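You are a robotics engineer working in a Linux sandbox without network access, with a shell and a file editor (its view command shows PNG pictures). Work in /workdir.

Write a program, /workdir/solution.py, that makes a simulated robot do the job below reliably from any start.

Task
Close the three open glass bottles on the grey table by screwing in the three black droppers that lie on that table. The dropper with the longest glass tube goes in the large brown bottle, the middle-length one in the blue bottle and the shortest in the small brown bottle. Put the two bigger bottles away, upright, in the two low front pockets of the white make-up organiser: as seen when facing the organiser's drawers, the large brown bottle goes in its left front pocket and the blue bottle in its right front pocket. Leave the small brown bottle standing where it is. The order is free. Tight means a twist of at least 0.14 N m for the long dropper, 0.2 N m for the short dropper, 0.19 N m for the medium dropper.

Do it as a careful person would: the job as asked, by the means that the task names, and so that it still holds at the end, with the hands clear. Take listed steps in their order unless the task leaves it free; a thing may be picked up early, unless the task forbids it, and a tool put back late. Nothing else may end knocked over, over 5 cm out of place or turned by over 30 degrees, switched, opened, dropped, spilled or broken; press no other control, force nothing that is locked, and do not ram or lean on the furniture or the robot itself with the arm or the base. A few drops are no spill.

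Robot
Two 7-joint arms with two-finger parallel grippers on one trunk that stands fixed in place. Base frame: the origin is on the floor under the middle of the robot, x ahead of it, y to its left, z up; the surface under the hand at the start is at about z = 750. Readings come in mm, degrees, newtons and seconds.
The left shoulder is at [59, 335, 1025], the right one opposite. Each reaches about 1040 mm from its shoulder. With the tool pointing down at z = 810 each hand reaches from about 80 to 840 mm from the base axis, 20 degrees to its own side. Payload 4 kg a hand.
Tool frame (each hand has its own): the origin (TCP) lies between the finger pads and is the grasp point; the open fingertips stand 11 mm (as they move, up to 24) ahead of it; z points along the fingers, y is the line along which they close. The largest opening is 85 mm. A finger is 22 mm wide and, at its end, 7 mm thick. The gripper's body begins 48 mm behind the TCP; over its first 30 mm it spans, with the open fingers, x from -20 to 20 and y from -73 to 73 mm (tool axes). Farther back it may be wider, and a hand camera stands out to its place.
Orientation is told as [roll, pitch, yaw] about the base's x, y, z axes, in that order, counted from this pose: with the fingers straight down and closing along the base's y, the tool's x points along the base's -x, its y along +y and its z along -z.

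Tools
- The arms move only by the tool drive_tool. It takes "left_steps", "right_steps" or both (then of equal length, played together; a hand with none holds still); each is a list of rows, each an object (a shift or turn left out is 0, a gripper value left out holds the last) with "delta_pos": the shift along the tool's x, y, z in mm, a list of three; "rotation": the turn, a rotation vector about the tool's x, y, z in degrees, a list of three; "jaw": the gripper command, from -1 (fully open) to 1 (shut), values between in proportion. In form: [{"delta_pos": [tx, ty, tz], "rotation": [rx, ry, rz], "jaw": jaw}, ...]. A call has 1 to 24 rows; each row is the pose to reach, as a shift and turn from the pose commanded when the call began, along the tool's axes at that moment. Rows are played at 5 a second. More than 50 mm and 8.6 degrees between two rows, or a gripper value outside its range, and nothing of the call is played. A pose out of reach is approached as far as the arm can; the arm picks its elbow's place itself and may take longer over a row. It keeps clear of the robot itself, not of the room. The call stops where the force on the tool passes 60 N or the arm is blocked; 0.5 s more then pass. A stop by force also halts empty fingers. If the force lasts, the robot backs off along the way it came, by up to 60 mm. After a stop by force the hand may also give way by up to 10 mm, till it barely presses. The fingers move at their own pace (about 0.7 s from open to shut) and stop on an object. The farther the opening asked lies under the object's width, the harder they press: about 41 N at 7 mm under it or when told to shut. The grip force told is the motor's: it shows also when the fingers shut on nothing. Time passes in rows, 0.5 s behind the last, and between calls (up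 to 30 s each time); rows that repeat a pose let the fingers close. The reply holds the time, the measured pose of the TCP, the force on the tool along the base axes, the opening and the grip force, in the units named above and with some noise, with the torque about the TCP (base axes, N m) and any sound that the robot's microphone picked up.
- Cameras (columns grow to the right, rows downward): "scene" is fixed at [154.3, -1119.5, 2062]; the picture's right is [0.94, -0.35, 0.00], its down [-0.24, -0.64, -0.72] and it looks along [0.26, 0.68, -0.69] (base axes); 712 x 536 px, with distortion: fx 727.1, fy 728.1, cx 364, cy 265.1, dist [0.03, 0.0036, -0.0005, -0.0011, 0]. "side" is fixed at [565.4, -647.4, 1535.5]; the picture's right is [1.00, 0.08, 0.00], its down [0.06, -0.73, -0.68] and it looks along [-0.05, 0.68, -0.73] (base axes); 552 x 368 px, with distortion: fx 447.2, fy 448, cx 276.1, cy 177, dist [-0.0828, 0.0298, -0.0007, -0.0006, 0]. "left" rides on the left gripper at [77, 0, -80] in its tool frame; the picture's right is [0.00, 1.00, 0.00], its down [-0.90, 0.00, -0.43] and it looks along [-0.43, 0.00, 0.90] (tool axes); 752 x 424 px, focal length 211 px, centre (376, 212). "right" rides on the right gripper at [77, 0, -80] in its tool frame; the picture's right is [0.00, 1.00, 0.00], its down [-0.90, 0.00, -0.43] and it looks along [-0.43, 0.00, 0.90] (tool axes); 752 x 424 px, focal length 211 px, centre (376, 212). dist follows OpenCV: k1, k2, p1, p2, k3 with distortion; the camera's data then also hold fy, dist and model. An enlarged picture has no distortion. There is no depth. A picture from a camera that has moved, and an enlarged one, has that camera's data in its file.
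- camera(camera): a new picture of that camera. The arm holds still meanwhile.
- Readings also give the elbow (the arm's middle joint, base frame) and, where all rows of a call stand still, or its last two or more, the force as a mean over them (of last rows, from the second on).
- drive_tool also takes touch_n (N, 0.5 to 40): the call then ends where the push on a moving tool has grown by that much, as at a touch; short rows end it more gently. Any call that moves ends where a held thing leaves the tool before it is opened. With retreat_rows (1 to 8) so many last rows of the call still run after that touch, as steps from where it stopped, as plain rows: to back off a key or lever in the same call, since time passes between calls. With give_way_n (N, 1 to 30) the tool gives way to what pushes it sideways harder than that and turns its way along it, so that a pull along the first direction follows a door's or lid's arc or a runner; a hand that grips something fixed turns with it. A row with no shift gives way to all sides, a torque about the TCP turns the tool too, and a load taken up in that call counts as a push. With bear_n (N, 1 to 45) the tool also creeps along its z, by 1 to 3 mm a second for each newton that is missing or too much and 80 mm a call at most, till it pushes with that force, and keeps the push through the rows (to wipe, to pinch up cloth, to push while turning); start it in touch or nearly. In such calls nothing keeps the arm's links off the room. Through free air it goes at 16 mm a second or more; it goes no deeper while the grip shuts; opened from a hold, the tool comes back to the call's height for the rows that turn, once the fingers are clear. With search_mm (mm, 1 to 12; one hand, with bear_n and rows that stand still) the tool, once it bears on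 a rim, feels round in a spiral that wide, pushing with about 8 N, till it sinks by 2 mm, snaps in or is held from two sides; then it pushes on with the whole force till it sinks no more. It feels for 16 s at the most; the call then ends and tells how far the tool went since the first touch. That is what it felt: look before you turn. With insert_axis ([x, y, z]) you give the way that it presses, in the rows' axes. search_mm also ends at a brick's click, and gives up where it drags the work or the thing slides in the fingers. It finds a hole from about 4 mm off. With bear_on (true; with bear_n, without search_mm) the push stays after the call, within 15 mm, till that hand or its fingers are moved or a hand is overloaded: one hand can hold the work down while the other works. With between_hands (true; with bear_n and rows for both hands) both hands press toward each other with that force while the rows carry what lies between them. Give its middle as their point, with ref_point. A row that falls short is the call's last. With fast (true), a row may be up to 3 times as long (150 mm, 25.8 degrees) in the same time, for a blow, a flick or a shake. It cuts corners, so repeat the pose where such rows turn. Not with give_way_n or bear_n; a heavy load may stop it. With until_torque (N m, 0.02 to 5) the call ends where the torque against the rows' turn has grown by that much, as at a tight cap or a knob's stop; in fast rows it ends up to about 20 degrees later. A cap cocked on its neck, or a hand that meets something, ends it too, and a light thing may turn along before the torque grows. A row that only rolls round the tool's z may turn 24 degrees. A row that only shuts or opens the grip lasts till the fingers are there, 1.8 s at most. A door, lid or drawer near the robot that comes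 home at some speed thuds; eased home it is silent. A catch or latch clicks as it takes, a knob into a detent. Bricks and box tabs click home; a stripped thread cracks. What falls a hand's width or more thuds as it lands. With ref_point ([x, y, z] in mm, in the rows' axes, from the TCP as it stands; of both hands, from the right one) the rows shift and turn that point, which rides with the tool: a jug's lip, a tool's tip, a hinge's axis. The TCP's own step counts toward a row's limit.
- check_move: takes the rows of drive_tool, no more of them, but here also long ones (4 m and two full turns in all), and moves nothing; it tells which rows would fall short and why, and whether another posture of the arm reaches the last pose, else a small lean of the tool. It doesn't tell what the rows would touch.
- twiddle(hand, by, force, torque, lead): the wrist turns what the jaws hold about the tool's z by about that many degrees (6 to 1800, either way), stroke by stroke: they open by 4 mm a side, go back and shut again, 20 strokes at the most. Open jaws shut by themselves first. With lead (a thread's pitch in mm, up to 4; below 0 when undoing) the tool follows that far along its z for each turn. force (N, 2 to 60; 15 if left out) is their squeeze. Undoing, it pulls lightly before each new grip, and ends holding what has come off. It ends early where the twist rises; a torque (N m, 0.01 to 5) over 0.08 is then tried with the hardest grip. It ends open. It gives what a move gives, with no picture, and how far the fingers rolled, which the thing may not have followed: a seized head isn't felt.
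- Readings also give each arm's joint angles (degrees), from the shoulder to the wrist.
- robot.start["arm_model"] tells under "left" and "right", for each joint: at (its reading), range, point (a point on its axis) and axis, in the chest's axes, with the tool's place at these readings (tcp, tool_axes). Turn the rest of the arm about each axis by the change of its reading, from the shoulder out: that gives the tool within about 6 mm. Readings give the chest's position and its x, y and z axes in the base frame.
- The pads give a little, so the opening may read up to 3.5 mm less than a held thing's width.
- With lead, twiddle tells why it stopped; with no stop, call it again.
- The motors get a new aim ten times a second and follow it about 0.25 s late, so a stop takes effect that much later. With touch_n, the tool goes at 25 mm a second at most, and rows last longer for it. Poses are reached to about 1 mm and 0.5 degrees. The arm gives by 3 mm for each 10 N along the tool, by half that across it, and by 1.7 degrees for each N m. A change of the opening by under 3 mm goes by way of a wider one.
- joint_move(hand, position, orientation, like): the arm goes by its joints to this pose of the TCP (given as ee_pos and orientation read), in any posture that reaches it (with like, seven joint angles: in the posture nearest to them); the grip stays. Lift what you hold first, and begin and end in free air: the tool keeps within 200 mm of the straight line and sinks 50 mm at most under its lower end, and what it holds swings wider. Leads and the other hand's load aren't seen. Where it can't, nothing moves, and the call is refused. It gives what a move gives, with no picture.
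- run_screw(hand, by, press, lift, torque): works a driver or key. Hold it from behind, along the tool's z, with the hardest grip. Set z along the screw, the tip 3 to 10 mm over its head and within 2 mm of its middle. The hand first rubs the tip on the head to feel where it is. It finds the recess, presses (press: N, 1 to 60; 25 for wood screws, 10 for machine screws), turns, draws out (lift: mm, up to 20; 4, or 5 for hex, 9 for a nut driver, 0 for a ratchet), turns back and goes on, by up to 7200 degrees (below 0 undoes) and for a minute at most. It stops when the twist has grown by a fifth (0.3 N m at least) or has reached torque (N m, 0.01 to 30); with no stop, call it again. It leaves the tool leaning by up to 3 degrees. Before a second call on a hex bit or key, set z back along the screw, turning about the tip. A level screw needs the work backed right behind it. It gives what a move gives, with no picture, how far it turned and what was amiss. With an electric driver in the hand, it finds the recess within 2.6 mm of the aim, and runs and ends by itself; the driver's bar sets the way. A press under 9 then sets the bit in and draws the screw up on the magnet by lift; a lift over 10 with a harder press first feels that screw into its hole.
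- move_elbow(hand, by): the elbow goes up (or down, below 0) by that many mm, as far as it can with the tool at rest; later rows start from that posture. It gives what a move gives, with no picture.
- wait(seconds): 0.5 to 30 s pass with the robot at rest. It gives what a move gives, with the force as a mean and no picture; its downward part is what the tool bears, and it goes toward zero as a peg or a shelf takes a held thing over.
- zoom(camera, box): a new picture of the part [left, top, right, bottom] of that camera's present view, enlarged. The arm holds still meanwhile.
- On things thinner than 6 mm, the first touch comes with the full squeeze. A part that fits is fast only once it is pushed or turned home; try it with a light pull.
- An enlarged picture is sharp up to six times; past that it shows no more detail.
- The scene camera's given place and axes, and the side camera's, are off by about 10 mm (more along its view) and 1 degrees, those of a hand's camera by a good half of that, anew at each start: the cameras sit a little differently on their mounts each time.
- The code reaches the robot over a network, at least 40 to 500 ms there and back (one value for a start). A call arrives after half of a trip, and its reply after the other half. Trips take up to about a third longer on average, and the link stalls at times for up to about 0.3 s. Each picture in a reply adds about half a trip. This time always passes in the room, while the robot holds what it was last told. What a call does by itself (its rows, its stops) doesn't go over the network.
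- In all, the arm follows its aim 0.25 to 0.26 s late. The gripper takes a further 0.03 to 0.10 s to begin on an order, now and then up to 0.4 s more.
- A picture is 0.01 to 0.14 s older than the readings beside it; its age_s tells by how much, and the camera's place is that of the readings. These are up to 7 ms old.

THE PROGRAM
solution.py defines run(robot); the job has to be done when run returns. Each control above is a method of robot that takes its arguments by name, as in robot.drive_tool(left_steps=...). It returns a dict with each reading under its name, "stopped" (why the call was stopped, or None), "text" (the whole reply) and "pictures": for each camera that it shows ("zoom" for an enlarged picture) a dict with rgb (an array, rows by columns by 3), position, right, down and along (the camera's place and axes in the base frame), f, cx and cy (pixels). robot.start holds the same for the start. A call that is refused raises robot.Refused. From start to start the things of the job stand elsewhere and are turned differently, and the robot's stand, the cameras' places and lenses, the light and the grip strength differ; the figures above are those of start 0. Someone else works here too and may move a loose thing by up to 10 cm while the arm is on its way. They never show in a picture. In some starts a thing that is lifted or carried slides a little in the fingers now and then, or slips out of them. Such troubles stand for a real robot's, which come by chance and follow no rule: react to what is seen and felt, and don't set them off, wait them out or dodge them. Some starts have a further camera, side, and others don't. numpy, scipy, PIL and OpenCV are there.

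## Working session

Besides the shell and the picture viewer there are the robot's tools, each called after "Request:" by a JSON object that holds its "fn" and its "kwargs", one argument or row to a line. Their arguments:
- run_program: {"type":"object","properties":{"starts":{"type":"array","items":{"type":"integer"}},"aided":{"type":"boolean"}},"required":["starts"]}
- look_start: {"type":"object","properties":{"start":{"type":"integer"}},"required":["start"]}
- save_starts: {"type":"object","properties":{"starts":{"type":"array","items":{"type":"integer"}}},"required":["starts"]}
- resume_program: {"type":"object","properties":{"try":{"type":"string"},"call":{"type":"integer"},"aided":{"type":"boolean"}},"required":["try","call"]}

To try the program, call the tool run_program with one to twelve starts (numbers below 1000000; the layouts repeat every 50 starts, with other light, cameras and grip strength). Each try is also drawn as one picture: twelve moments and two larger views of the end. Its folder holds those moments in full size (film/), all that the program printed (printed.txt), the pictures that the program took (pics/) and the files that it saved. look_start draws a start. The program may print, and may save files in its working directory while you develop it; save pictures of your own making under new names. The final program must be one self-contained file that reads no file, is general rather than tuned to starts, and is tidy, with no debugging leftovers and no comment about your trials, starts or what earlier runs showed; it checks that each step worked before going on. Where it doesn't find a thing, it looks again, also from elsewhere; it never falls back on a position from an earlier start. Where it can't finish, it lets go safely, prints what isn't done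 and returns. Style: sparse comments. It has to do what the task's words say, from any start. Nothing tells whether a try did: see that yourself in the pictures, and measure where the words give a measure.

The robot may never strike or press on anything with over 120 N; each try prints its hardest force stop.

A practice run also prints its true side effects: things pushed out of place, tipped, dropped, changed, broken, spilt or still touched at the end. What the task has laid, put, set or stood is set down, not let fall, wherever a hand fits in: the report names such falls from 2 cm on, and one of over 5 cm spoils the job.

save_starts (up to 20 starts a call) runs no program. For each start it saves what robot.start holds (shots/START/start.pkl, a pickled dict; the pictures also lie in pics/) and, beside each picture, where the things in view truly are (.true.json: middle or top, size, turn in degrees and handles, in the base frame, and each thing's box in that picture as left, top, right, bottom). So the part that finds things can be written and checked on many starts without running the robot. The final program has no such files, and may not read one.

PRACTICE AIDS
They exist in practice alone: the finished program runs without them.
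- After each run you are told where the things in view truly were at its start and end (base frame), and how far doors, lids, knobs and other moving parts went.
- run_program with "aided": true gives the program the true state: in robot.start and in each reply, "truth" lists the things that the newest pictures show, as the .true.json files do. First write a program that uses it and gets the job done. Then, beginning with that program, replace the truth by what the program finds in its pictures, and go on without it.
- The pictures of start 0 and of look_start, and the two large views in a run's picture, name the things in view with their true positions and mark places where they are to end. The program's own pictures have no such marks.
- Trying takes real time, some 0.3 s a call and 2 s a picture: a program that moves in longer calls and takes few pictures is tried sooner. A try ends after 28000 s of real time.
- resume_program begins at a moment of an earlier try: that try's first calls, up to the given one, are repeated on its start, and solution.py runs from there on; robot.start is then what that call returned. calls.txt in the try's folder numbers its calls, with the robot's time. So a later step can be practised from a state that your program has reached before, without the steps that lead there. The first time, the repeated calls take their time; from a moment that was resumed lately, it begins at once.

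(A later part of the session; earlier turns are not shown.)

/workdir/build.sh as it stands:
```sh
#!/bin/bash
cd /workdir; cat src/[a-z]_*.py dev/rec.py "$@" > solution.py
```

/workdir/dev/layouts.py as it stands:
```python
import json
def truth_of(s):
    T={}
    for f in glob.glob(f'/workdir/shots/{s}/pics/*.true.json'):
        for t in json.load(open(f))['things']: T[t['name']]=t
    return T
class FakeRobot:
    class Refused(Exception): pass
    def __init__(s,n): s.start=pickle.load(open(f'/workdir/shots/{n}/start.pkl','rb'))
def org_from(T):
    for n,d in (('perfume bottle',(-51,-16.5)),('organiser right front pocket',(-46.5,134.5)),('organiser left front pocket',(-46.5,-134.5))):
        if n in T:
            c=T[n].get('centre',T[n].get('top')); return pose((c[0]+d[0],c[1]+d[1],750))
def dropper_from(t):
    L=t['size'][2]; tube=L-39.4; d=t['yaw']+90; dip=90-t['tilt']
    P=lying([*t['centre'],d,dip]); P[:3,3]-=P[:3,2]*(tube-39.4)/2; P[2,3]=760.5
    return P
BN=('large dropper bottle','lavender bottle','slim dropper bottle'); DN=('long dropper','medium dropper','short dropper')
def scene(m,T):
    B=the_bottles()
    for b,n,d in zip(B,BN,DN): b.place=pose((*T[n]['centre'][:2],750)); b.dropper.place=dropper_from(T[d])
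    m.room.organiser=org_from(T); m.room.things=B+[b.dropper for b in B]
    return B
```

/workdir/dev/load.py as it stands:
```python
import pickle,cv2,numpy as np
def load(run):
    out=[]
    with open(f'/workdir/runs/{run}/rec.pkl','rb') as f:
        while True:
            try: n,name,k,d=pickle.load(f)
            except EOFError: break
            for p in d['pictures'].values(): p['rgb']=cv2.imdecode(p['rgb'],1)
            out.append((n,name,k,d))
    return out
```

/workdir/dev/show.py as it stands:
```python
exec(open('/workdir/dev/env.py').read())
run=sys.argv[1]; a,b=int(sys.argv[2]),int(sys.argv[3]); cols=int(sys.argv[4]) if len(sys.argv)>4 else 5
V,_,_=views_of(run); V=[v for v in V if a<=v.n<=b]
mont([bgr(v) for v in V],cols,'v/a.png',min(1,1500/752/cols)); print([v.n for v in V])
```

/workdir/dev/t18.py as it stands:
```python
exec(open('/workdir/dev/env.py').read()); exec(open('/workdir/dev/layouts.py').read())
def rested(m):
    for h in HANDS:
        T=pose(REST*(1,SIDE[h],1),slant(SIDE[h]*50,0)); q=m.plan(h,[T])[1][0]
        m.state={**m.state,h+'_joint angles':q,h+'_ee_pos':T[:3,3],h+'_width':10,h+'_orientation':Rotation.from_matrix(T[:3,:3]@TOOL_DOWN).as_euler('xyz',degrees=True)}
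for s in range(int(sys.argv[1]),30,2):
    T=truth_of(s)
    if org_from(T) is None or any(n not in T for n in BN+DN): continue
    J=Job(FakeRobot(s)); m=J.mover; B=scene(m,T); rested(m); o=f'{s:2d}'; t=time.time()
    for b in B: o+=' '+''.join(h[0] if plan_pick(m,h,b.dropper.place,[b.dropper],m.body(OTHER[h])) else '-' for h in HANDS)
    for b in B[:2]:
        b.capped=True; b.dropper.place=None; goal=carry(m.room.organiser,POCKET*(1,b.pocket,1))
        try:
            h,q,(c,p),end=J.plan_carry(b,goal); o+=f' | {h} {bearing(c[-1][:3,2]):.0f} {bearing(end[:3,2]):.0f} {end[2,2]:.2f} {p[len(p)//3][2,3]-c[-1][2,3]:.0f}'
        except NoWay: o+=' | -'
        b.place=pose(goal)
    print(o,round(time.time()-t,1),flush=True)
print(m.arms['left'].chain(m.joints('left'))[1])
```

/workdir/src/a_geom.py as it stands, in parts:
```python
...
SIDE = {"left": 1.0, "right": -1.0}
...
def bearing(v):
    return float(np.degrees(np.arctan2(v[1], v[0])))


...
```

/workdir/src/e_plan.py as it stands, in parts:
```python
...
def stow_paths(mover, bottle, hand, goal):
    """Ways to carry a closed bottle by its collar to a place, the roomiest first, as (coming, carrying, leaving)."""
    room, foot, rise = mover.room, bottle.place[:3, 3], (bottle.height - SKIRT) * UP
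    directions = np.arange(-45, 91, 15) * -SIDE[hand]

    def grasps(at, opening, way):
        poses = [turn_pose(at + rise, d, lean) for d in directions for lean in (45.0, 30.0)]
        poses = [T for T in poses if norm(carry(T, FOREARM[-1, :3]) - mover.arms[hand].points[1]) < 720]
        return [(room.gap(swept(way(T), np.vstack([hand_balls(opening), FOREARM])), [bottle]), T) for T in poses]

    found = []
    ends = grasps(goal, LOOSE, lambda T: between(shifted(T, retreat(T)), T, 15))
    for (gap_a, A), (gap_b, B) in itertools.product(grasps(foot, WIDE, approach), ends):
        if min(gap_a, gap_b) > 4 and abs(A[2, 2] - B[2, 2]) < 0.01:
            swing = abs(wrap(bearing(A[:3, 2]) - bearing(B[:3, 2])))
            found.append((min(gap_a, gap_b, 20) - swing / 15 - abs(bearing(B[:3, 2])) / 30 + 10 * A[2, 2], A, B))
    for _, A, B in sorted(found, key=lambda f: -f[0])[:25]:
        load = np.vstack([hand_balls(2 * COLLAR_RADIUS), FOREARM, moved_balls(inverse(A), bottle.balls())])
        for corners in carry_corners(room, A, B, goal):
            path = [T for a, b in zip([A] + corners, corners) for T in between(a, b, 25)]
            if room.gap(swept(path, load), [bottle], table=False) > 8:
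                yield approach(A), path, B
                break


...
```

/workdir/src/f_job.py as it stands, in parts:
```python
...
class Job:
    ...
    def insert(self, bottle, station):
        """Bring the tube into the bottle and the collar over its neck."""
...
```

```bash
cd /workdir; cat > dev/sub.py <<'E'
def sub(p,*pairs):
    s=open('/workdir/'+p).read()
    for a,b in pairs:
        assert a in s,(p,a)
        s=s.replace(a,b)
    open('/workdir/'+p,'w').write(s)
E
python3 - <<'E'
exec(open('dev/sub.py').read())
sub('src/e_plan.py',("directions = np.arange(-45, 91, 15) * -SIDE[hand]","directions = np.arange(-48, 91, 6) * -SIDE[hand]"),
("min(gap_a, gap_b) > 4 and","min(gap_a, gap_b) > 2 and"),
("(min(gap_a, gap_b, 20) - swing / 15 - abs(bearing(B[:3, 2])) / 30 + 10 * A[2, 2], A, B)","(min(gap_a, 20) + min(gap_b, 20) - swing / 15 - abs(bearing(B[:3, 2])) / 30 - 10 * abs(A[2, 2]), A, B)"),
("table=False) > 8:","table=False) > 5:"))
E
export OMP_NUM_THREADS=1; python3 dev/t18.py 0 > /tmp/a & python3 dev/t18.py 1 > /tmp/b; wait; sort -n /tmp/a /tmp/b | grep '|'; ./build.sh dev/x_j.py
```

```text
 0 -r l- l- | left -12 -12 -0.71 52 | right 6 6 -0.71 29 0.6
 1 lr l- l- | left -12 -12 -0.71 32 | right 6 6 -0.71 29 0.6
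 2 lr lr l- | right -12 -12 -0.71 32 | right 6 6 -0.71 29 0.6
 3 lr l- l- | left -12 -12 -0.71 32 | right 6 6 -0.71 32 0.6
 5 -r l- l- | left -12 -12 -0.71 30 | right 6 6 -0.71 30 0.6
 6 -r lr l- | left -12 -12 -0.71 32 | right 6 6 -0.71 30 0.6
 8 -r l- l- | left -12 -12 -0.71 32 | left 6 6 -0.71 30 0.6
10 -r lr l- | left -12 -12 -0.71 32 | right 6 6 -0.71 29 0.6
11 lr lr -- | left -12 -12 -0.71 32 | right 6 6 -0.71 30 0.6
12 lr l- l- | left -12 -12 -0.71 32 | right 6 6 -0.71 29 0.6
13 -r l- l- | left -12 -12 -0.71 32 | right 6 6 -0.71 30 0.6
14 lr lr l- | left -12 -12 -0.71 32 | right 6 6 -0.71 29 0.6
15 -r lr l- | left -12 -12 -0.71 32 | right 6 6 -0.71 29 0.6
16 lr l- l- | left -12 -12 -0.71 32 | right 6 6 -0.71 30 0.6
17 lr l- l- | right -12 -12 -0.71 32 | right 6 6 -0.71 29 0.6
19 lr l- l- | left -12 -12 -0.71 32 | right 6 6 -0.71 30 0.6
20 lr l- l- | left -12 -12 -0.71 32 | right 6 6 -0.71 30 0.6
21 lr l- l- | right -12 -12 -0.71 32 | right 6 6 -0.71 29 0.6
22 lr lr l- | left -12 -12 -0.71 32 | right 6 6 -0.71 32 0.6
23 -r l- l- | left -12 -12 -0.71 32 | right 6 6 -0.71 30 0.6
24 lr lr l- | left -12 -12 -0.71 32 | right 6 6 -0.71 29 0.6
25 lr l- l- | left -12 -12 -0.71 32 | right 6 6 -0.71 29 0.6
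27 lr l- l- | right -12 -12 -0.71 32 | right 6 6 -0.71 29 0.6
28 -r lr l- | left -12 -12 -0.71 32 | right 6 6 -0.71 30 0.6
29 lr l- -- | left -12 -12 -0.71 32 | right 6 6 -0.71 29 0.6
```

Request:
{"fn": "run_program", "kwargs": {
  "starts": [2,3,4,5,6,7,8,9],
  "aided": true
}}

```text
start 2: the program ran to its end; ended at 484 s after 263 calls; force stops 0; side effects: lavender bottle is still touched; lavender bottle/cap is still touched; picture: runs/020_start2/film.png
truly, at the start (base frame, mm): large dropper bottle middle [789.0, -14.0, 805.0], turned 14.0 degrees; lavender bottle middle [741.0, -254.0, 789.0], turned 139.0 degrees; slim dropper bottle middle [797.0, -136.0, 779.0], turned -37.0 degrees; organiser left front pocket top [909.0, -47.0, 757.0], turned -90.0 degrees; organiser right front pocket top [909.0, -316.0, 757.0], turned -90.0 degrees; medium dropper middle [579.0, -230.0, 760.0], turned -90.0 degrees; long dropper middle [596.0, 110.0, 758.0], turned -90.0 degrees; short dropper middle [634.0, -35.0, 761.0], turned 165.0 degrees
truly, at the end (base frame, mm): large dropper bottle middle [909.0, -43.0, 812.0], turned 13.0 degrees; lavender bottle middle [742.0, -254.0, 789.0], turned 139.0 degrees; slim dropper bottle middle [797.0, -136.0, 779.0], turned -37.0 degrees; organiser left front pocket top [909.0, -47.0, 757.0], turned -90.0 degrees; organiser right front pocket top [909.0, -316.0, 757.0], turned -90.0 degrees; medium dropper middle [580.0, -229.0, 821.0], turned -90.0 degrees; perfume bottle middle [913.0, -165.0, 861.0], turned -82.0 degrees; organiser bottom drawer middle [946.0, -181.0, 773.0], slid to 0.0 (shut 0.0, open 140.0); organiser top drawer middle [946.0, -181.0, 830.0], slid to 0.0 (shut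 0.0, open 140.0); perfume cap middle [913.0, -165.0, 909.0], turned -82.0 degrees; organiser lid middle [943.0, -181.0, 870.0], turned to -0.0 degrees (shut 0.0, open 67.0); short dropper middle [634.0, -35.0, 761.0], turned 165.0 degrees; make-up organiser middle [955.0, -182.0, 879.0], turned -90.0 degrees; long dropper middle [909.0, -43.0, 830.0], turned 79.0 degrees; swivel mirror middle [996.0, -181.0, 988.0], turned to 124.1 degrees (shut 0.0, open 180.0); roll-on deodorant middle [950.0, -649.0, 800.0], turned -90.0 degrees
truly, parts that move: organiser lid turns from 0 (shut) to 67 (open) degrees: -0 at the start, -0 to -0 on the way, -0 at the end; organiser top drawer slides from 0 (shut) to 140 (open) mm: 0 at the start, 0 to 0 on the way, 0 at the end; swivel mirror turns from 0 (shut) to 180 (open) degrees: 124.1 at the start, 124.1 to 124.1 on the way, 124.1 at the end; organiser bottom drawer slides from 0 (shut) to 140 (open) mm: 0 at the start, 0 to 0 on the way, 0 at the end
259 483s TROUBLE the left arm refused a move: it found no way there; nothing moved

start 3: the program ran to its end; ended at 425 s after 244 calls; force stops 0; side effects: none; picture: runs/020_start3/film.png
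truly, at the start (base frame, mm): large dropper bottle middle [722.0, 151.0, 805.0], turned -70.0 degrees; lavender bottle middle [705.0, -117.0, 789.0], turned 29.0 degrees; slim dropper bottle middle [726.0, 28.0, 779.0], turned -20.0 degrees; organiser right front pocket top [859.0, -148.0, 757.0], turned -90.0 degrees; long dropper middle [546.0, 110.0, 758.0], turned -90.0 degrees; medium dropper middle [529.0, -230.0, 760.0], turned -90.0 degrees; short dropper middle [584.0, -35.0, 761.0], turned 165.0 degrees; perfume cap middle [864.0, 3.0, 909.0], turned -82.0 degrees; perfume bottle middle [864.0, 3.0, 861.0], turned -82.0 degrees
truly, at the end (base frame, mm): large dropper bottle middle [722.0, 151.0, 805.0], turned -73.0 degrees; lavender bottle middle [705.0, -117.0, 789.0], turned 29.0 degrees; slim dropper bottle middle [726.0, 28.0, 779.0], turned -20.0 degrees; organiser right front pocket top [859.0, -148.0, 757.0], turned -90.0 degrees; long dropper middle [722.0, 151.0, 823.0], turned 95.0 degrees; short dropper middle [584.0, -35.0, 761.0], turned 165.0 degrees; perfume bottle middle [864.0, 3.0, 861.0], turned -82.0 degrees; perfume cap middle [864.0, 3.0, 909.0], turned -82.0 degrees; organiser lid middle [893.0, -13.0, 870.0], turned to -0.0 degrees (shut 0.0, open 67.0); organiser top drawer middle [896.0, -13.0, 830.0], slid to 0.0 (shut 0.0, open 140.0); organiser bottom drawer middle [896.0, -13.0, 773.0], slid to 0.0 (shut 0.0, open 140.0); make-up organiser middle [905.0, -14.0, 879.0], turned -90.0 degrees; swivel mirror middle [946.0, -13.0, 988.0], turned to 124.1 degrees (shut 0.0, open 180.0); medium dropper middle [529.0, -230.0, 760.0], turned -90.0 degrees
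truly, parts that move: organiser lid turns from 0 (shut) to 67 (open) degrees: -0 at the start, -0 to -0 on the way, -0 at the end; organiser top drawer slides from 0 (shut) to 140 (open) mm: 0 at the start, 0 to 0 on the way, 0 at the end; swivel mirror turns from 0 (shut) to 180 (open) degrees: 124.1 at the start, 124.1 to 124.1 on the way, 124.1 at the end; organiser bottom drawer slides from 0 (shut) to 140 (open) mm: 0 at the start, 0 to 0 on the way, 0 at the end
241 424s TROUBLE the large brown bottle is not where it was

start 4: the program ran to its end; ended at 877 s after 476 calls; force stops 0; side effects: none; picture: runs/020_start4/film.png
truly, at the start (base frame, mm): large dropper bottle middle [740.0, 11.0, 805.0], turned -3.0 degrees; lavender bottle middle [704.0, -199.0, 789.0], turned 51.0 degrees; slim dropper bottle middle [726.0, -112.0, 779.0], turned -20.0 degrees; long dropper middle [546.0, 160.0, 758.0], turned -90.0 degrees; short dropper middle [584.0, 15.0, 761.0], turned 165.0 degrees; medium dropper middle [529.0, -180.0, 760.0], turned -90.0 degrees
truly, at the end (base frame, mm): large dropper bottle middle [858.0, -16.0, 812.0], turned -3.0 degrees; lavender bottle middle [859.0, -289.0, 796.0], turned 51.0 degrees; slim dropper bottle middle [727.0, -112.0, 779.0], turned -22.0 degrees; organiser right front pocket top [859.0, -289.0, 757.0], turned -90.0 degrees
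truly, parts that move: organiser lid turns from 0 (shut) to 67 (open) degrees: -0 at the start, -0 to -0 on the way, -0 at the end; organiser top drawer slides from 0 (shut) to 140 (open) mm: 0 at the start, 0 to 0 on the way, 0 at the end; swivel mirror turns from 0 (shut) to 180 (open) degrees: 124.1 at the start, 124.1 to 124.2 on the way, 124.2 at the end; organiser bottom drawer slides from 0 (shut) to 140 (open) mm: 0 at the start, 0 to 0 on the way, 0 at the end; oil pump slides from 0 (shut) to 15 (open) mm: -0 at the start, -0 to -0 on the way, -0 at the end

start 5: the program ran to its end; ended at 933 s after 583 calls; force stops 0; side effects: none; picture: runs/020_start5/film.png
truly, at the start (base frame, mm): large dropper bottle middle [672.0, 110.0, 805.0], turned 93.0 degrees; lavender bottle middle [654.0, -39.0, 789.0], turned 44.0 degrees; slim dropper bottle middle [694.0, 57.0, 779.0], turned -3.0 degrees; medium dropper middle [479.0, -180.0, 760.0], turned -90.0 degrees; long dropper middle [496.0, 160.0, 758.0], turned -90.0 degrees; short dropper middle [534.0, 15.0, 761.0], turned 165.0 degrees; perfume cap middle [814.0, 54.0, 909.0], turned -82.0 degrees; perfume bottle middle [814.0, 54.0, 861.0], turned -82.0 degrees
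truly, at the end (base frame, mm): large dropper bottle middle [808.0, 176.0, 812.0], turned 92.0 degrees; lavender bottle middle [810.0, -98.0, 796.0], turned 44.0 degrees; slim dropper bottle middle [693.0, 59.0, 779.0], turned -5.0 degrees; organiser right front pocket top [809.0, -97.0, 757.0], turned -90.0 degrees; glass stirring rod middle [565.0, -700.0, 753.0], turned -82.0 degrees
truly, parts that move: organiser lid turns from 0 (shut) to 67 (open) degrees: -0 at the start, -0 to -0 on the way, -0 at the end; organiser top drawer slides from 0 (shut) to 140 (open) mm: 0 at the start, 0 to 0 on the way, 0 at the end; swivel mirror turns from 0 (shut) to 180 (open) degrees: 124.1 at the start, 124.1 to 124.2 on the way, 124.2 at the end; organiser bottom drawer slides from 0 (shut) to 140 (open) mm: 0 at the start, 0 to 0 on the way, 0 at the end; oil pump slides from 0 (shut) to 15 (open) mm: -0 at the start, -0 to -0 on the way, -0 at the end

start 6: the program ran to its end; ended at 393 s after 219 calls; force stops 0; side effects: bottle large tipped; bottle large/cap is still touched; picture: runs/020_start6/film.png
truly, at the start (base frame, mm): large dropper bottle middle [731.0, 102.0, 805.0], turned 55.0 degrees; lavender bottle middle [690.0, -163.0, 789.0], turned 26.0 degrees; slim dropper bottle middle [711.0, -54.0, 779.0], turned -33.0 degrees; organiser left front pocket top [859.0, 54.0, 757.0], turned -90.0 degrees; organiser right front pocket top [859.0, -215.0, 757.0], turned -90.0 degrees; medium dropper middle [530.0, -130.0, 760.0], turned -90.0 degrees; long dropper middle [546.0, 210.0, 758.0], turned -90.0 degrees; short dropper middle [584.0, 65.0, 761.0], turned 165.0 degrees
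truly, at the end (base frame, mm): large dropper bottle middle [786.0, 69.0, 824.0], turned 69.0 degrees; lavender bottle middle [690.0, -163.0, 789.0], turned 26.0 degrees; slim dropper bottle middle [711.0, -54.0, 779.0], turned -33.0 degrees; organiser left front pocket top [859.0, 54.0, 757.0], turned -90.0 degrees; organiser right front pocket top [859.0, -215.0, 757.0], turned -90.0 degrees; long dropper middle [800.0, 67.0, 833.0], turned 84.0 degrees; perfume bottle middle [864.0, -64.0, 861.0], turned -82.0 degrees; perfume cap middle [864.0, -64.0, 909.0], turned -82.0 degrees; organiser lid middle [893.0, -80.0, 870.0], turned to -0.0 degrees (shut 0.0, open 67.0); organiser top drawer middle [896.0, -80.0, 830.0], slid to 0.0 (shut 0.0, open 140.0); make-up organiser middle [905.0, -81.0, 879.0], turned -90.0 degrees; organiser bottom drawer middle [896.0, -80.0, 773.0], slid to 0.0 (shut 0.0, open 140.0); swivel mirror middle [946.0, -80.0, 988.0], turned to 124.2 degrees (shut 0.0, open 180.0); short dropper middle [584.0, 65.0, 761.0], turned 165.0 degrees; medium dropper middle [530.0, -130.0, 760.0], turned -90.0 degrees; glass stirring rod middle [615.0, -650.0, 753.0], turned -82.0 degrees
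truly, parts that move: organiser lid turns from 0 (shut) to 67 (open) degrees: -0 at the start, -0 to -0 on the way, -0 at the end; organiser top drawer slides from 0 (shut) to 140 (open) mm: 0 at the start, 0 to 0 on the way, 0 at the end; swivel mirror turns from 0 (shut) to 180 (open) degrees: 124.1 at the start, 124.1 to 124.2 on the way, 124.2 at the end; organiser bottom drawer slides from 0 (shut) to 140 (open) mm: 0 at the start, 0 to 0 on the way, 0 at the end
216 392s TROUBLE the large brown bottle has slipped out of the left hand

start 7: the program ran to its end; ended at 921 s after 541 calls; force stops 0; side effects: none; picture: runs/020_start7/film.png
truly, at the start (base frame, mm): large dropper bottle middle [734.0, 79.0, 805.0], turned -77.0 degrees; lavender bottle middle [709.0, -128.0, 789.0], turned 126.0 degrees; slim dropper bottle middle [726.0, 12.0, 779.0], turned -20.0 degrees; medium dropper middle [529.0, -230.0, 760.0], turned -90.0 degrees; long dropper middle [546.0, 110.0, 758.0], turned -90.0 degrees; short dropper middle [584.0, -35.0, 761.0], turned 165.0 degrees
truly, at the end (base frame, mm): large dropper bottle middle [860.0, 108.0, 812.0], turned -77.0 degrees; lavender bottle middle [858.0, -166.0, 796.0], turned 126.0 degrees; slim dropper bottle middle [727.0, 11.0, 779.0], turned -23.0 degrees; organiser right front pocket top [859.0, -164.0, 757.0], turned -90.0 degrees
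truly, parts that move: organiser lid turns from 0 (shut) to 67 (open) degrees: -0 at the start, -0 to -0 on the way, -0 at the end; organiser top drawer slides from 0 (shut) to 140 (open) mm: 0 at the start, 0 to 0 on the way, 0 at the end; swivel mirror turns from 0 (shut) to 180 (open) degrees: 124.1 at the start, 124.1 to 124.2 on the way, 124.2 at the end; organiser bottom drawer slides from 0 (shut) to 140 (open) mm: 0 at the start, 0 to 0 on the way, 0 at the end; oil pump slides from 0 (shut) to 15 (open) mm: -0 at the start, -0 to -0 on the way, -0 at the end

start 8: the program ran to its end; ended at 300 s after 146 calls; force stops 0; side effects: bottle large is still touched; bottle large/cap is still touched; picture: runs/020_start8/film.png
truly, at the start (base frame, mm): large dropper bottle middle [659.0, 258.0, 805.0], turned 49.0 degrees; lavender bottle middle [630.0, 11.0, 789.0], turned -90.0 degrees; slim dropper bottle middle [665.0, 179.0, 779.0], turned -168.0 degrees; organiser right front pocket top [809.0, -5.0, 757.0], turned -90.0 degrees; long dropper middle [496.0, 210.0, 758.0], turned -90.0 degrees; medium dropper middle [480.0, -130.0, 760.0], turned -90.0 degrees; short dropper middle [534.0, 65.0, 761.0], turned 165.0 degrees; perfume cap middle [814.0, 146.0, 909.0], turned -82.0 degrees; perfume bottle middle [814.0, 146.0, 861.0], turned -82.0 degrees; organiser lid middle [843.0, 130.0, 870.0], turned to -0.0 degrees (shut 0.0, open 67.0)
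truly, at the end (base frame, mm): large dropper bottle middle [660.0, 258.0, 806.0], turned 50.0 degrees; lavender bottle middle [630.0, 11.0, 789.0], turned -90.0 degrees; slim dropper bottle middle [665.0, 179.0, 779.0], turned -168.0 degrees; organiser right front pocket top [809.0, -5.0, 757.0], turned -90.0 degrees; long dropper middle [494.0, 210.0, 818.0], turned -90.0 degrees; short dropper middle [534.0, 65.0, 761.0], turned 165.0 degrees; perfume bottle middle [814.0, 146.0, 861.0], turned -82.0 degrees; perfume cap middle [814.0, 146.0, 909.0], turned -82.0 degrees; organiser top drawer middle [846.0, 130.0, 830.0], slid to 0.0 (shut 0.0, open 140.0); organiser lid middle [843.0, 130.0, 870.0], turned to -0.0 degrees (shut 0.0, open 67.0); organiser bottom drawer middle [846.0, 130.0, 773.0], slid to 0.0 (shut 0.0, open 140.0); make-up organiser middle [855.0, 129.0, 879.0], turned -90.0 degrees; swivel mirror middle [896.0, 130.0, 988.0], turned to 124.1 degrees (shut 0.0, open 180.0); medium dropper middle [480.0, -130.0, 760.0], turned -90.0 degrees
truly, parts that move: organiser lid turns from 0 (shut) to 67 (open) degrees: -0 at the start, -0 to -0 on the way, -0 at the end; organiser top drawer slides from 0 (shut) to 140 (open) mm: 0 at the start, 0 to 0 on the way, 0 at the end; swivel mirror turns from 0 (shut) to 180 (open) degrees: 124.1 at the start, 124.1 to 124.1 on the way, 124.1 at the end; organiser bottom drawer slides from 0 (shut) to 140 (open) mm: 0 at the start, 0 to 0 on the way, 0 at the end
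142 297s TROUBLE the right arm refused a move: it found no way there; nothing moved

start 9: the program ran to its end; ended at 789 s after 398 calls; force stops 0; side effects: none; picture: runs/020_start9/film.png
truly, at the start (base frame, mm): large dropper bottle middle [704.0, 3.0, 805.0], turned -46.0 degrees; lavender bottle middle [671.0, -155.0, 789.0], turned -51.0 degrees; slim dropper bottle middle [711.0, -75.0, 779.0], turned -50.0 degrees; medium dropper middle [529.0, -180.0, 760.0], turned -90.0 degrees; long dropper middle [546.0, 160.0, 758.0], turned -90.0 degrees; short dropper middle [584.0, 15.0, 761.0], turned 165.0 degrees
truly, at the end (base frame, mm): large dropper bottle middle [858.0, 33.0, 812.0], turned -46.0 degrees; lavender bottle middle [672.0, -154.0, 789.0], turned -49.0 degrees; slim dropper bottle middle [711.0, -75.0, 779.0], turned -50.0 degrees; organiser left front pocket top [859.0, 29.0, 757.0], turned -90.0 degrees; organiser right front pocket top [859.0, -240.0, 757.0], turned -90.0 degrees; medium dropper middle [672.0, -154.0, 807.0], turned 2.0 degrees; short dropper middle [584.0, 15.0, 761.0], turned 165.0 degrees; perfume bottle middle [863.0, -89.0, 861.0], turned -82.0 degrees; perfume cap middle [863.0, -89.0, 909.0], turned -82.0 degrees; organiser lid middle [893.0, -105.0, 870.0], turned to -0.0 degrees (shut 0.0, open 67.0); organiser top drawer middle [896.0, -105.0, 830.0], slid to 0.0 (shut 0.0, open 140.0); organiser bottom drawer middle [896.0, -105.0, 773.0], slid to 0.0 (shut 0.0, open 140.0); long dropper middle [858.0, 33.0, 830.0], turned 77.0 degrees; make-up organiser middle [905.0, -106.0, 879.0], turned -90.0 degrees; swivel mirror middle [946.0, -105.0, 988.0], turned to 124.2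 degrees (shut 0.0, open 180.0)
truly, parts that move: organiser lid turns from 0 (shut) to 67 (open) degrees: -0 at the start, -0 to -0 on the way, -0 at the end; organiser top drawer slides from 0 (shut) to 140 (open) mm: 0 at the start, 0 to 0 on the way, 0 at the end; swivel mirror turns from 0 (shut) to 180 (open) degrees: 124.1 at the start, 124.1 to 124.2 on the way, 124.2 at the end; organiser bottom drawer slides from 0 (shut) to 140 (open) mm: 0 at the start, 0 to 0 on the way, 0 at the end; oil pump slides from 0 (shut) to 15 (open) mm: -0 at the start, -0 to -0 on the way, -0 at the end
395 786s TROUBLE the blue bottle is not where it was
```

```bash
cd /workdir; for s in 4 5; do echo == $s; grep -v 'tube in\|station' runs/020_start$s/log.txt | cut -c1-170; done; for s in 3 6 9; do echo == $s;  tail -4 runs/020_start$s/log.txt | cut -c1-200; done
```

```text
== 4
tubes [np.float64(36.5), np.float64(57.0), np.float64(90.0)] {'left': array([-6.3,  0.3, -6.1, -0.2,  0.5,  0.5]), 'right': array([-4.4,  4.6, -1.9, -0.2, -0.3, -0.2])} 7
81 150s survey left=[-6.3  0.3 -6.1 -0.2  0.5  0.5] right=[-4.4  4.6 -1.9 -0.2 -0.3 -0.2] 749.5 [ 813.9 -152.5  749.5]
91 189s bottle [740.2  10.9 749.5] |T91 [740.0, 11.0, 805.0] y-3.0 t0
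100 200s held [740.6  10.3 749.5] -0.2 42.4 |T100 [740.0, 11.0, 805.0] y-2.0 t0
105 210s dropper [520.9 160.  760.4   0.2   4.9] |T105 [546.0, 160.0, 758.0] y-90.0 t85
124 240s grip [-4.8 -0.  25.8] [-0.64, 0.002, 0.769] 2.6466217 -3.8 was [-4.3  0.  26.2] [-0.641, 0.001, 0.768] |T124 [741.0, 10.0, 939.0] y171.0 t0 in tool [-21.4   0.1 
130 253s collar True [-0.6  0.4 -8.6]
171 328s stroke 443.4 [-1.2 -0.1 -0.2] 21.2 |T171 [741.0, 12.0, 823.0] y85.0 t0
180 338s twist 24.6 |T180 [740.0, 13.0, 823.0] y83.0 t0
197 384s stow right [741.3  13.3 749.5] 0.8 |T197 [741.0, 12.0, 805.0] y-3.0 t0
204 400s down -0.1 True |T204 [858.0, -16.0, 813.0] y-3.0 t0
208 405s stowed 0.7 |T208 [858.0, -16.0, 812.0] y-3.0 t0
217 434s bottle [ 704.7 -197.8  749.5] |T217 [704.0, -199.0, 789.0] y51.0 t0
226 443s held [ 704.4 -197.3  749.5] -0.1 31.6 |T226 [703.0, -199.0, 790.0] y51.0 t0
231 454s dropper [ 519.3 -179.8  761.     0.     0.1] |T231 [529.0, -180.0, 760.0] y-90.0 t90
247 480s grip [-4.4 -0.  25.4] [-0.708, -0.0, 0.706] 2.1615872 0.4 was [-4.5  0.  25.3] [-0.707, -0.003, 0.707] |T247 [705.0, -197.0, 891.0] y57.0 t0 in tool [-11.1  -0.4
255 492s collar True [ 0.5 -0.1  1.3]
262 501s collar True [-1.2 -1.7 -7.8]
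308 584s stroke 437.0 [-0.6, 0.9, 0.4] 21.3 |T308 [705.0, -198.0, 807.0] y-19.0 t0
315 591s twist 18.3 |T315 [706.0, -198.0, 807.0] y-21.0 t0
321 598s twist 23.7 |T321 [706.0, -198.0, 807.0] y-22.0 t0
327 605s twist 23.8 |T327 [706.0, -198.0, 807.0] y-24.0 t0
333 612s twist 29.4 |T333 [706.0, -198.0, 807.0] y-25.0 t0
348 647s stow right [ 706.2 -197.6  749.5] 0.8 |T348 [706.0, -198.0, 789.0] y51.0 t0
354 663s down 0.5 True |T354 [859.0, -288.0, 797.0] y51.0 t0
358 666s stowed 0.7 |T358 [859.0, -289.0, 796.0] y51.0 t0
364 681s bottle [ 726.  -111.5  749.5] |T364 [726.0, -112.0, 779.0] y-20.0 t0
369 687s held [ 725.9 -110.7  749.5] 0.0 23.8 |T369 [726.0, -112.0, 779.0] y-20.0 t0
373 702s dropper [ 584.1   14.5  761.  -105.4   -0.1] |T373 [584.0, 15.0, 761.0] y165.0 t90
387 731s grip [-3.7  0.1 26.4] [-0.703, 0.011, 0.712] 2.4064806 -0.1 was [-3.6  0.  26.5] [-0.706, 0.003, 0.708] |T387 [726.0, -112.0, 860.0] y-2.0 t0 in tool [-3.1  0.3 
393 742s collar True [-0.3 -1.3 -8.2]
441 826s stroke 437.9 [0.2, 1.0, 0.7] 21.1 |T441 [726.0, -111.0, 796.0] y-82.0 t0
452 839s twist 17.7 |T452 [727.0, -112.0, 796.0] y-83.0 t0
458 847s twist 24.7 |T458 [727.0, -112.0, 797.0] y-84.0 t0
464 854s twist 28.2 |T464 [727.0, -112.0, 797.0] y-86.0 t0
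470 861s twist 31.2 |T470 [727.0, -112.0, 797.0] y-87.0 t0
== 5
tubes [np.float64(57.0), np.float64(89.5), np.float64(36.0)] {'left': array([ 1.4,  5.9, -6.1, -0.2,  0.3, -0.1]), 'right': array([ 8.3, -5.3,  8.3,  0.3, -0.1, -0.2])} 7
93 144s survey left=[ 1.4  5.9 -6.1 -0.2  0.3 -0.1] right=[ 8.3 -5.3  8.3  0.3 -0.1 -0.2] 749.8 [763.7  39.  749.8]
101 176s bottle [672.3 110.  749.8] |T101 [672.0, 110.0, 805.0] y93.0 t0
106 182s held [672.6 109.8 749.8] -0.2 42.0 |T106 [673.0, 110.0, 805.0] y93.0 t0
111 192s dropper [470.6 160.  760.4  -0.    5.1] |T111 [496.0, 160.0, 758.0] y-90.0 t85
132 224s grip [-3.9 -0.  26.2] [-0.655, 0.017, 0.755] 2.566262 -2.3 was [-3.5  0.  26.5] [-0.644, 0.006, 0.765] |T132 [672.0, 109.0, 940.0] y-179.0 t1 in tool [-21.1   0.
139 237s collar True [-0.3 -0.1 -8.5]
186 312s stroke 447.7 [-0.4, 0.4, 0.3] 21.1 |T186 [673.0, 110.0, 823.0] y92.0 t0
196 323s twist 22.4 |T196 [673.0, 110.0, 823.0] y91.0 t0
202 329s twist 30.4 |T202 [673.0, 109.0, 823.0] y90.0 t0
217 361s stow left [672.5 110.2 749.8] 0.8 |T217 [673.0, 110.0, 805.0] y92.0 t0
223 376s down 0.6 True |T223 [808.0, 176.0, 813.0] y92.0 t0
227 380s stowed 0.7 |T227 [808.0, 176.0, 812.0] y92.0 t0
235 401s bottle [654.3 -38.1 749.8] |T235 [654.0, -39.0, 789.0] y44.0 t0
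245 410s held [654.5 -38.1 749.8] -0.0 30.8 |T245 [654.0, -39.0, 790.0] y44.0 t0
251 422s dropper [ 469.4 -179.9  761.4   -0.     0. ] |T251 [479.0, -180.0, 760.0] y-90.0 t90
269 451s grip [-4.   0.2 25.5] [-0.683, 0.003, 0.731] 2.7969637 -6.9 was [-3.9  0.  25.6] [-0.705, 0.004, 0.709] |T269 [656.0, -37.0, 892.0] y55.0 t2 in tool [-10.   -0.5
276 462s collar True [-0.5 -0.4 -9. ]
323 540s stroke 439.4 [1.1 0.7 0.7] 21.3 |T323 [655.0, -38.0, 807.0] y-21.0 t0
333 551s twist 23.7 |T333 [655.0, -39.0, 807.0] y-23.0 t0
339 558s twist 23.7 |T339 [655.0, -39.0, 807.0] y-23.0 t0
345 564s twist 24.3 |T345 [655.0, -39.0, 807.0] y-24.0 t0
351 571s twist 24.5 |T351 [655.0, -38.0, 807.0] y-25.0 t0
357 577s twist 26.8 |T357 [655.0, -39.0, 807.0] y-26.0 t0
363 584s twist 25.6 |T363 [655.0, -39.0, 807.0] y-27.0 t0
369 590s twist 27.1 |T369 [655.0, -38.0, 807.0] y-28.0 t0
375 597s twist 29.6 |T375 [655.0, -38.0, 807.0] y-28.0 t0
390 632s stow right [654.8 -38.3 749.8] 0.8 |T390 [655.0, -39.0, 789.0] y44.0 t0
402 652s down 0.5 True |T402 [810.0, -98.0, 797.0] y44.0 t1
406 656s stowed 0.7 |T406 [810.0, -98.0, 796.0] y44.0 t0
414 680s bottle [694.1  57.6 749.8] |T414 [694.0, 57.0, 779.0] y-3.0 t0
424 690s held [693.6  58.5 749.8] -0.1 23.6 |T424 [693.0, 57.0, 779.0] y-3.0 t0
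428 704s dropper [ 534.3   14.7  761.3 -105.5    0. ] |T428 [534.0, 15.0, 761.0] y165.0 t90
445 735s grip [-3.8  0.  25.7] [-0.711, 0.002, 0.704] 2.7250147 0.9 was [-3.7  0.  25.8] [-0.707, 0.002, 0.707] |T445 [693.0, 59.0, 860.0] y2.0 t0 in tool [-3.9 -0.3 25.3
454 746s collar True [0.794, 0.666, 0.759]
460 753s collar True [-0.7 -1.2 -8.4]
510 834s stroke 440.2 [-0.2, -0.5, 0.1] 21.2 |T510 [693.0, 59.0, 796.0] y-77.0 t0
515 840s twist 15.6 |T515 [693.0, 59.0, 796.0] y-78.0 t0
521 846s twist 17.0 |T521 [693.0, 58.0, 796.0] y-78.0 t0
527 853s twist 18.0 |T527 [694.0, 58.0, 796.0] y-78.0 t0
533 859s twist 21.1 |T533 [694.0, 58.0, 796.0] y-78.0 t0
539 866s twist 23.9 |T539 [694.0, 59.0, 796.0] y-78.0 t0
545 873s twist 23.5 |T545 [694.0, 59.0, 796.0] y-79.0 t0
551 879s twist 23.9 |T551 [694.0, 59.0, 796.0] y-80.0 t0
557 886s twist 27.5 |T557 [694.0, 59.0, 796.0] y-80.0 t0
563 892s twist 25.9 |T563 [694.0, 59.0, 796.0] y-81.0 t0
569 898s twist 29.0 |T569 [694.0, 58.0, 796.0] y-82.0 t0
575 905s twist 30.5 |T575 [694.0, 59.0, 796.0] y-83.0 t0
== 3
215 374s twist 20.8 |T215 [721.0, 151.0, 823.0] y96.0 t0
221 380s twist 14.7 |T221 [721.0, 151.0, 823.0] y95.0 t0
227 387s twist 23.7 |T227 [721.0, 151.0, 824.0] y94.0 t0
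241 424s TROUBLE the large brown bottle is not where it was
== 6
187 335s twist 22.0 |T187 [730.0, 101.0, 823.0] y82.0 t0
193 342s twist 23.8 |T193 [730.0, 101.0, 823.0] y81.0 t0
208 375s stow left [729.  101.7 749.7] 0.7 |T208 [730.0, 101.0, 805.0] y54.0 t0
216 392s TROUBLE the large brown bottle has slipped out of the left hand
== 9
368 728s twist 26.7 |T368 [672.0, -155.0, 807.0] y3.0 t0
374 736s twist 27.2 |T374 [672.0, -155.0, 807.0] y2.0 t0
380 744s twist 29.6 |T380 [672.0, -155.0, 807.0] y1.0 t0
395 786s TROUBLE the blue bottle is not where it was
```

View /workdir/runs/020_start6/film.png

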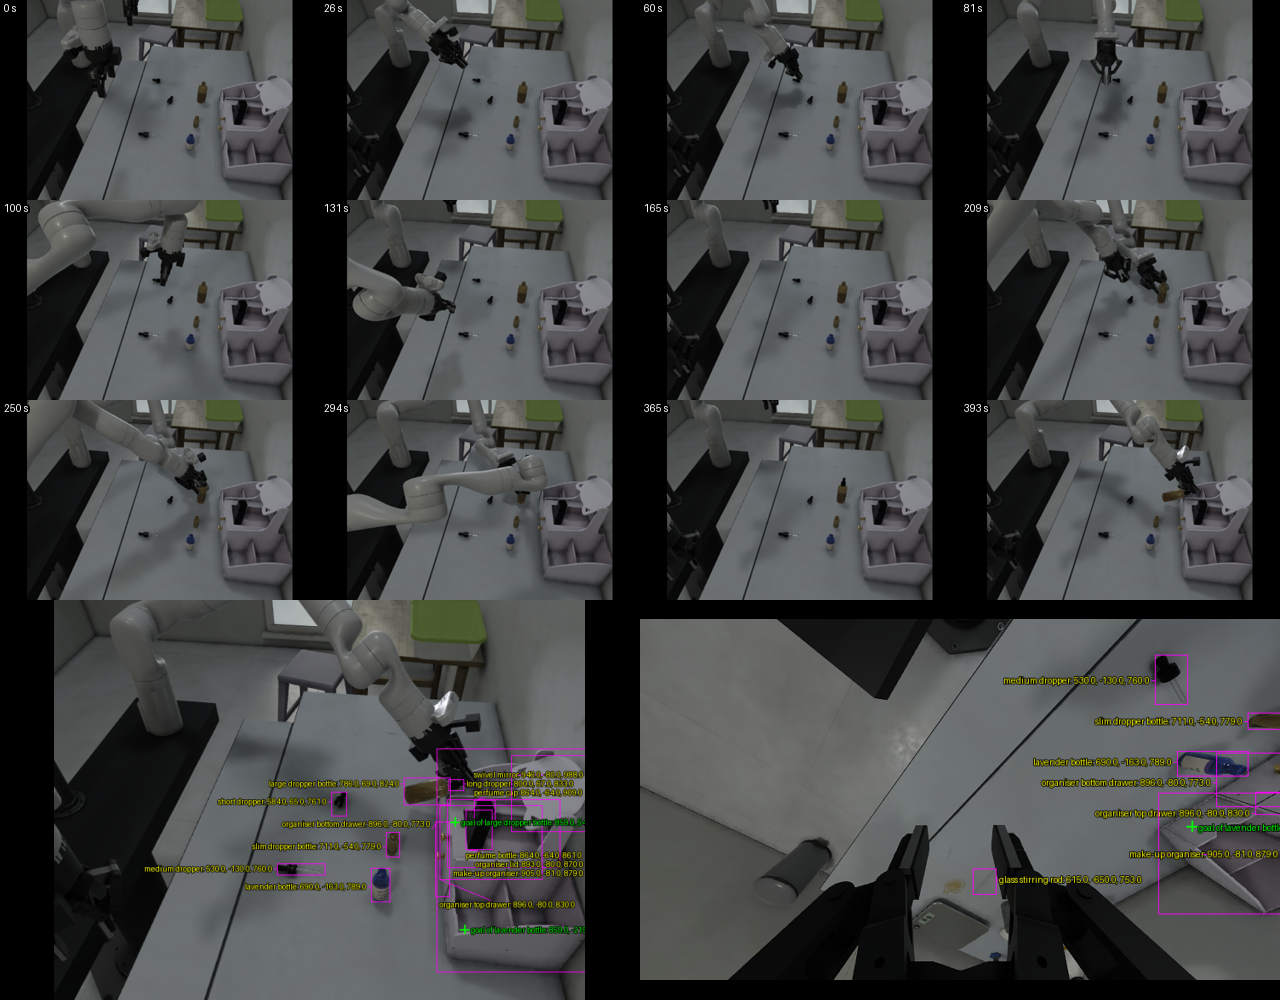

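```bash
cd /workdir; cat > dev/tr.py <<'E'
import sys; sys.path.insert(0,'/workdir/dev')
from load import *
np.set_printoptions(precision=1,suppress=True,linewidth=220)
run=sys.argv[1]; h=sys.argv[2]; a=int(sys.argv[3]); b=int(sys.argv[4])
for n,name,k,d in load(run):
    if a<=n<=b:
        e=''
        if h+'_ee_pos' in d:
            r=k.get(h+'_steps')
            e=f"{d['time']} {np.array(d[h+'_ee_pos'])} F{np.array(d[h+'_contact_force'])} T{d[h+'_ft_torque']} w{d[h+'_width']} g{d[h+'_gripper_force']} {len(r) if r else ''} {(d.get('stopped') or '')[:110]} {d.get('sound','')}"
        t=[f"{t['name']} {t['centre']} t{t['tilt']}" for t in d.get('truth',[]) or [] if len(sys.argv)>5 and sys.argv[5] in t['name'] and d['pictures']]
        print(n,name[:5],e,*t)
E
python3 dev/tr.py 020_start6 left 208 219 large; python3 - <<'E'
import sys; sys.path.insert(0,'dev')
from load import *
for n,name,k,d in load('020_start6'):
    if n in(215,216): print(d['text'][:900]); print(list(d))
E
python3 dev/show.py 020_start6 208 219 3
```

```text
208 zoom  large dropper bottle [730.0, 101.0, 805.0] t0
209 drive 378.1 [700.8 107.9 875.8] F[0.6 0.2 0.8] T[0.02, 0.0, 0.01] w42.4 g0.2 3  
210 drive 379.0 [699.5 107.8 875.8] F[0.4 0.4 0.7] T[0.0, -0.01, 0.01] w42.4 g0.1 1  
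211 drive 380.4 [714.8 105.2 870.6] F[0.4 0.1 0.3] T[-0.02, 0.04, 0.02] w42.4 g0.1 1  
212 drive 381.4 [715.1 104.1 872.1] F[ 0.1 -0.8 -0.3] T[-0.04, 0.0, 0.02] w42.4 g0.0 1  
213 drive 382.4 [715.9 104.5 871.9] F[0.6 0.  0.6] T[0.03, 0.01, 0.02] w42.4 g0.0 1  
214 drive 383.7 [716.1 105.2 872.2] F[0.2 0.3 0.3] T[-0.03, -0.03, -0.01] w21.2 g28.4 1  
215 drive 386.9 [847.1  61.3 965.1] F[-0.6  0.6 -0.9] T[0.01, 0.09, 0.02] w11.6 g28.8 12  
216 drive 392.2 [847.1  61.3 880.5] F[-1.6  0.5 -0.2] T[-0.03, -0.1, 0.01] w11.6 g29.2 24 stopped in row 23 (left hand): the force on the tool changed by as much as was asked; the commanded pose now l 
217 camer  large dropper bottle [785.0, 69.0, 825.0] t60
218 camer  large dropper bottle [785.0, 69.0, 824.0] t59
219 camer  large dropper bottle [786.0, 69.0, 824.0] t59
time: 386.9
left_ee_pos: [847.1, 61.3, 965.1]
left_orientation: [0.1, 44.8, 168.2]
left_contact_force: [-0.6, 0.6, -0.9]
left_ft_torque: [0.01, 0.09, 0.02]
left_width: 11.6
left_gripper_force: 28.8
left_joint angles: [1.9, 58.8, -50.1, 59.6, -104.1, -43.1, 129.5]
left_elbow: [419.2, 325.8, 1248.2]
right_ee_pos: [339.9, -440.1, 1029.7]
right_orientation: [0.0, 0.0, -50.0]
right_contact_force: [0.0, -0.4, -0.9]
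right_ft_torque: [0.0, 0.01, 0.01]
right_width: 42.4
right_gripper_force: 0.0
right_joint angles: [-76.3, 3.7, -56.9, 107.7, 3.3, 70.3, 148.3]
right_elbow: [54.6, -353.1, 1443.8]
left joints allow a turn about the tool's z of: [40.0, -340.0]
chest position: [-0.0, 0.1, 1024.8]
chest axes: [[1.0, 0.0, 0.0], [0.0, 1.0, 0.0], [0.0, 0.0, 1.0]]
['stopped', 'text', 'time', 'left_ee_pos', 'left_orientation', 'left_contact_force', 'left_ft_torque', 'left_width', 'left_gripper_force', 'left_joint angles', 'left_elbow', 'right_ee_pos', 'right_orientation', 'right_contact_force', 'right_ft_torque', 'right_width', 'right_gripper_force', 'right_joint angles', 'right_elbow', "left joints allow a turn about the tool's z of", 'chest position', 'chest axes', 'truth', 'pictures']
time: 392.2
left_ee_pos: [847.1, 61.3, 880.5]
left_orientation: [0.0, 45.0, 168.1]
left_contact_force: [-1.6, 0.5, -0.2]
left_ft_torque: [-0.03, -0.1, 0.01]
left_width: 11.6
left_gripper_force: 29.2
left_joint angles: [3.1, 63.0, -43.3, 65.0, -94.9, -35.0, 116.9]
left_elbow: [434.9, 314.5, 1218.9]
right_ee_pos: [339.9, -440.1, 1029.7]
right_orientation: [0.0, 0.1, -50.0]
right_contact_force: [-0.3, 0.1, 0.4]
right_ft_torque: [0.06, -0.03, 0.03]
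right_width: 42.4
right_gripper_force: 0.1
right_joint angles: [-76.3, 3.7, -56.8, 107.7, 3.3, 70.3, 148.3]
right_elbow: [54.6, -353.1, 1443.8]
left joints allow a turn about the tool's z of: [50.0, -340.0]
chest position: [-0.0, 0.1, 1024.8]
chest axes: [[1.0, 0.0, 0.0], [0.0, 1.0, 0.0], [0.0, 0.0, 1.0]]
stopped in row 23 (left hand): the force on the tool changed by as much as was asked; the commanded pose now lies on the row's line, as far alon
['stopped', 'text', 'time', 'left_ee_pos', 'left_orientation', 'left_contact_force', 'left_ft_torque', 'left_width', 'left_gripper_force', 'left_joint angles', 'left_elbow', 'right_ee_pos', 'right_orientation', 'right_contact_force', 'right_ft_torque', 'right_width', 'right_gripper_force', 'right_joint angles', 'right_elbow', "left joints allow a turn about the tool's z of", 'chest position', 'chest axes', 'stopped in row 23 (left hand)', 'truth', 'pictures']
[208, 217, 218]
```

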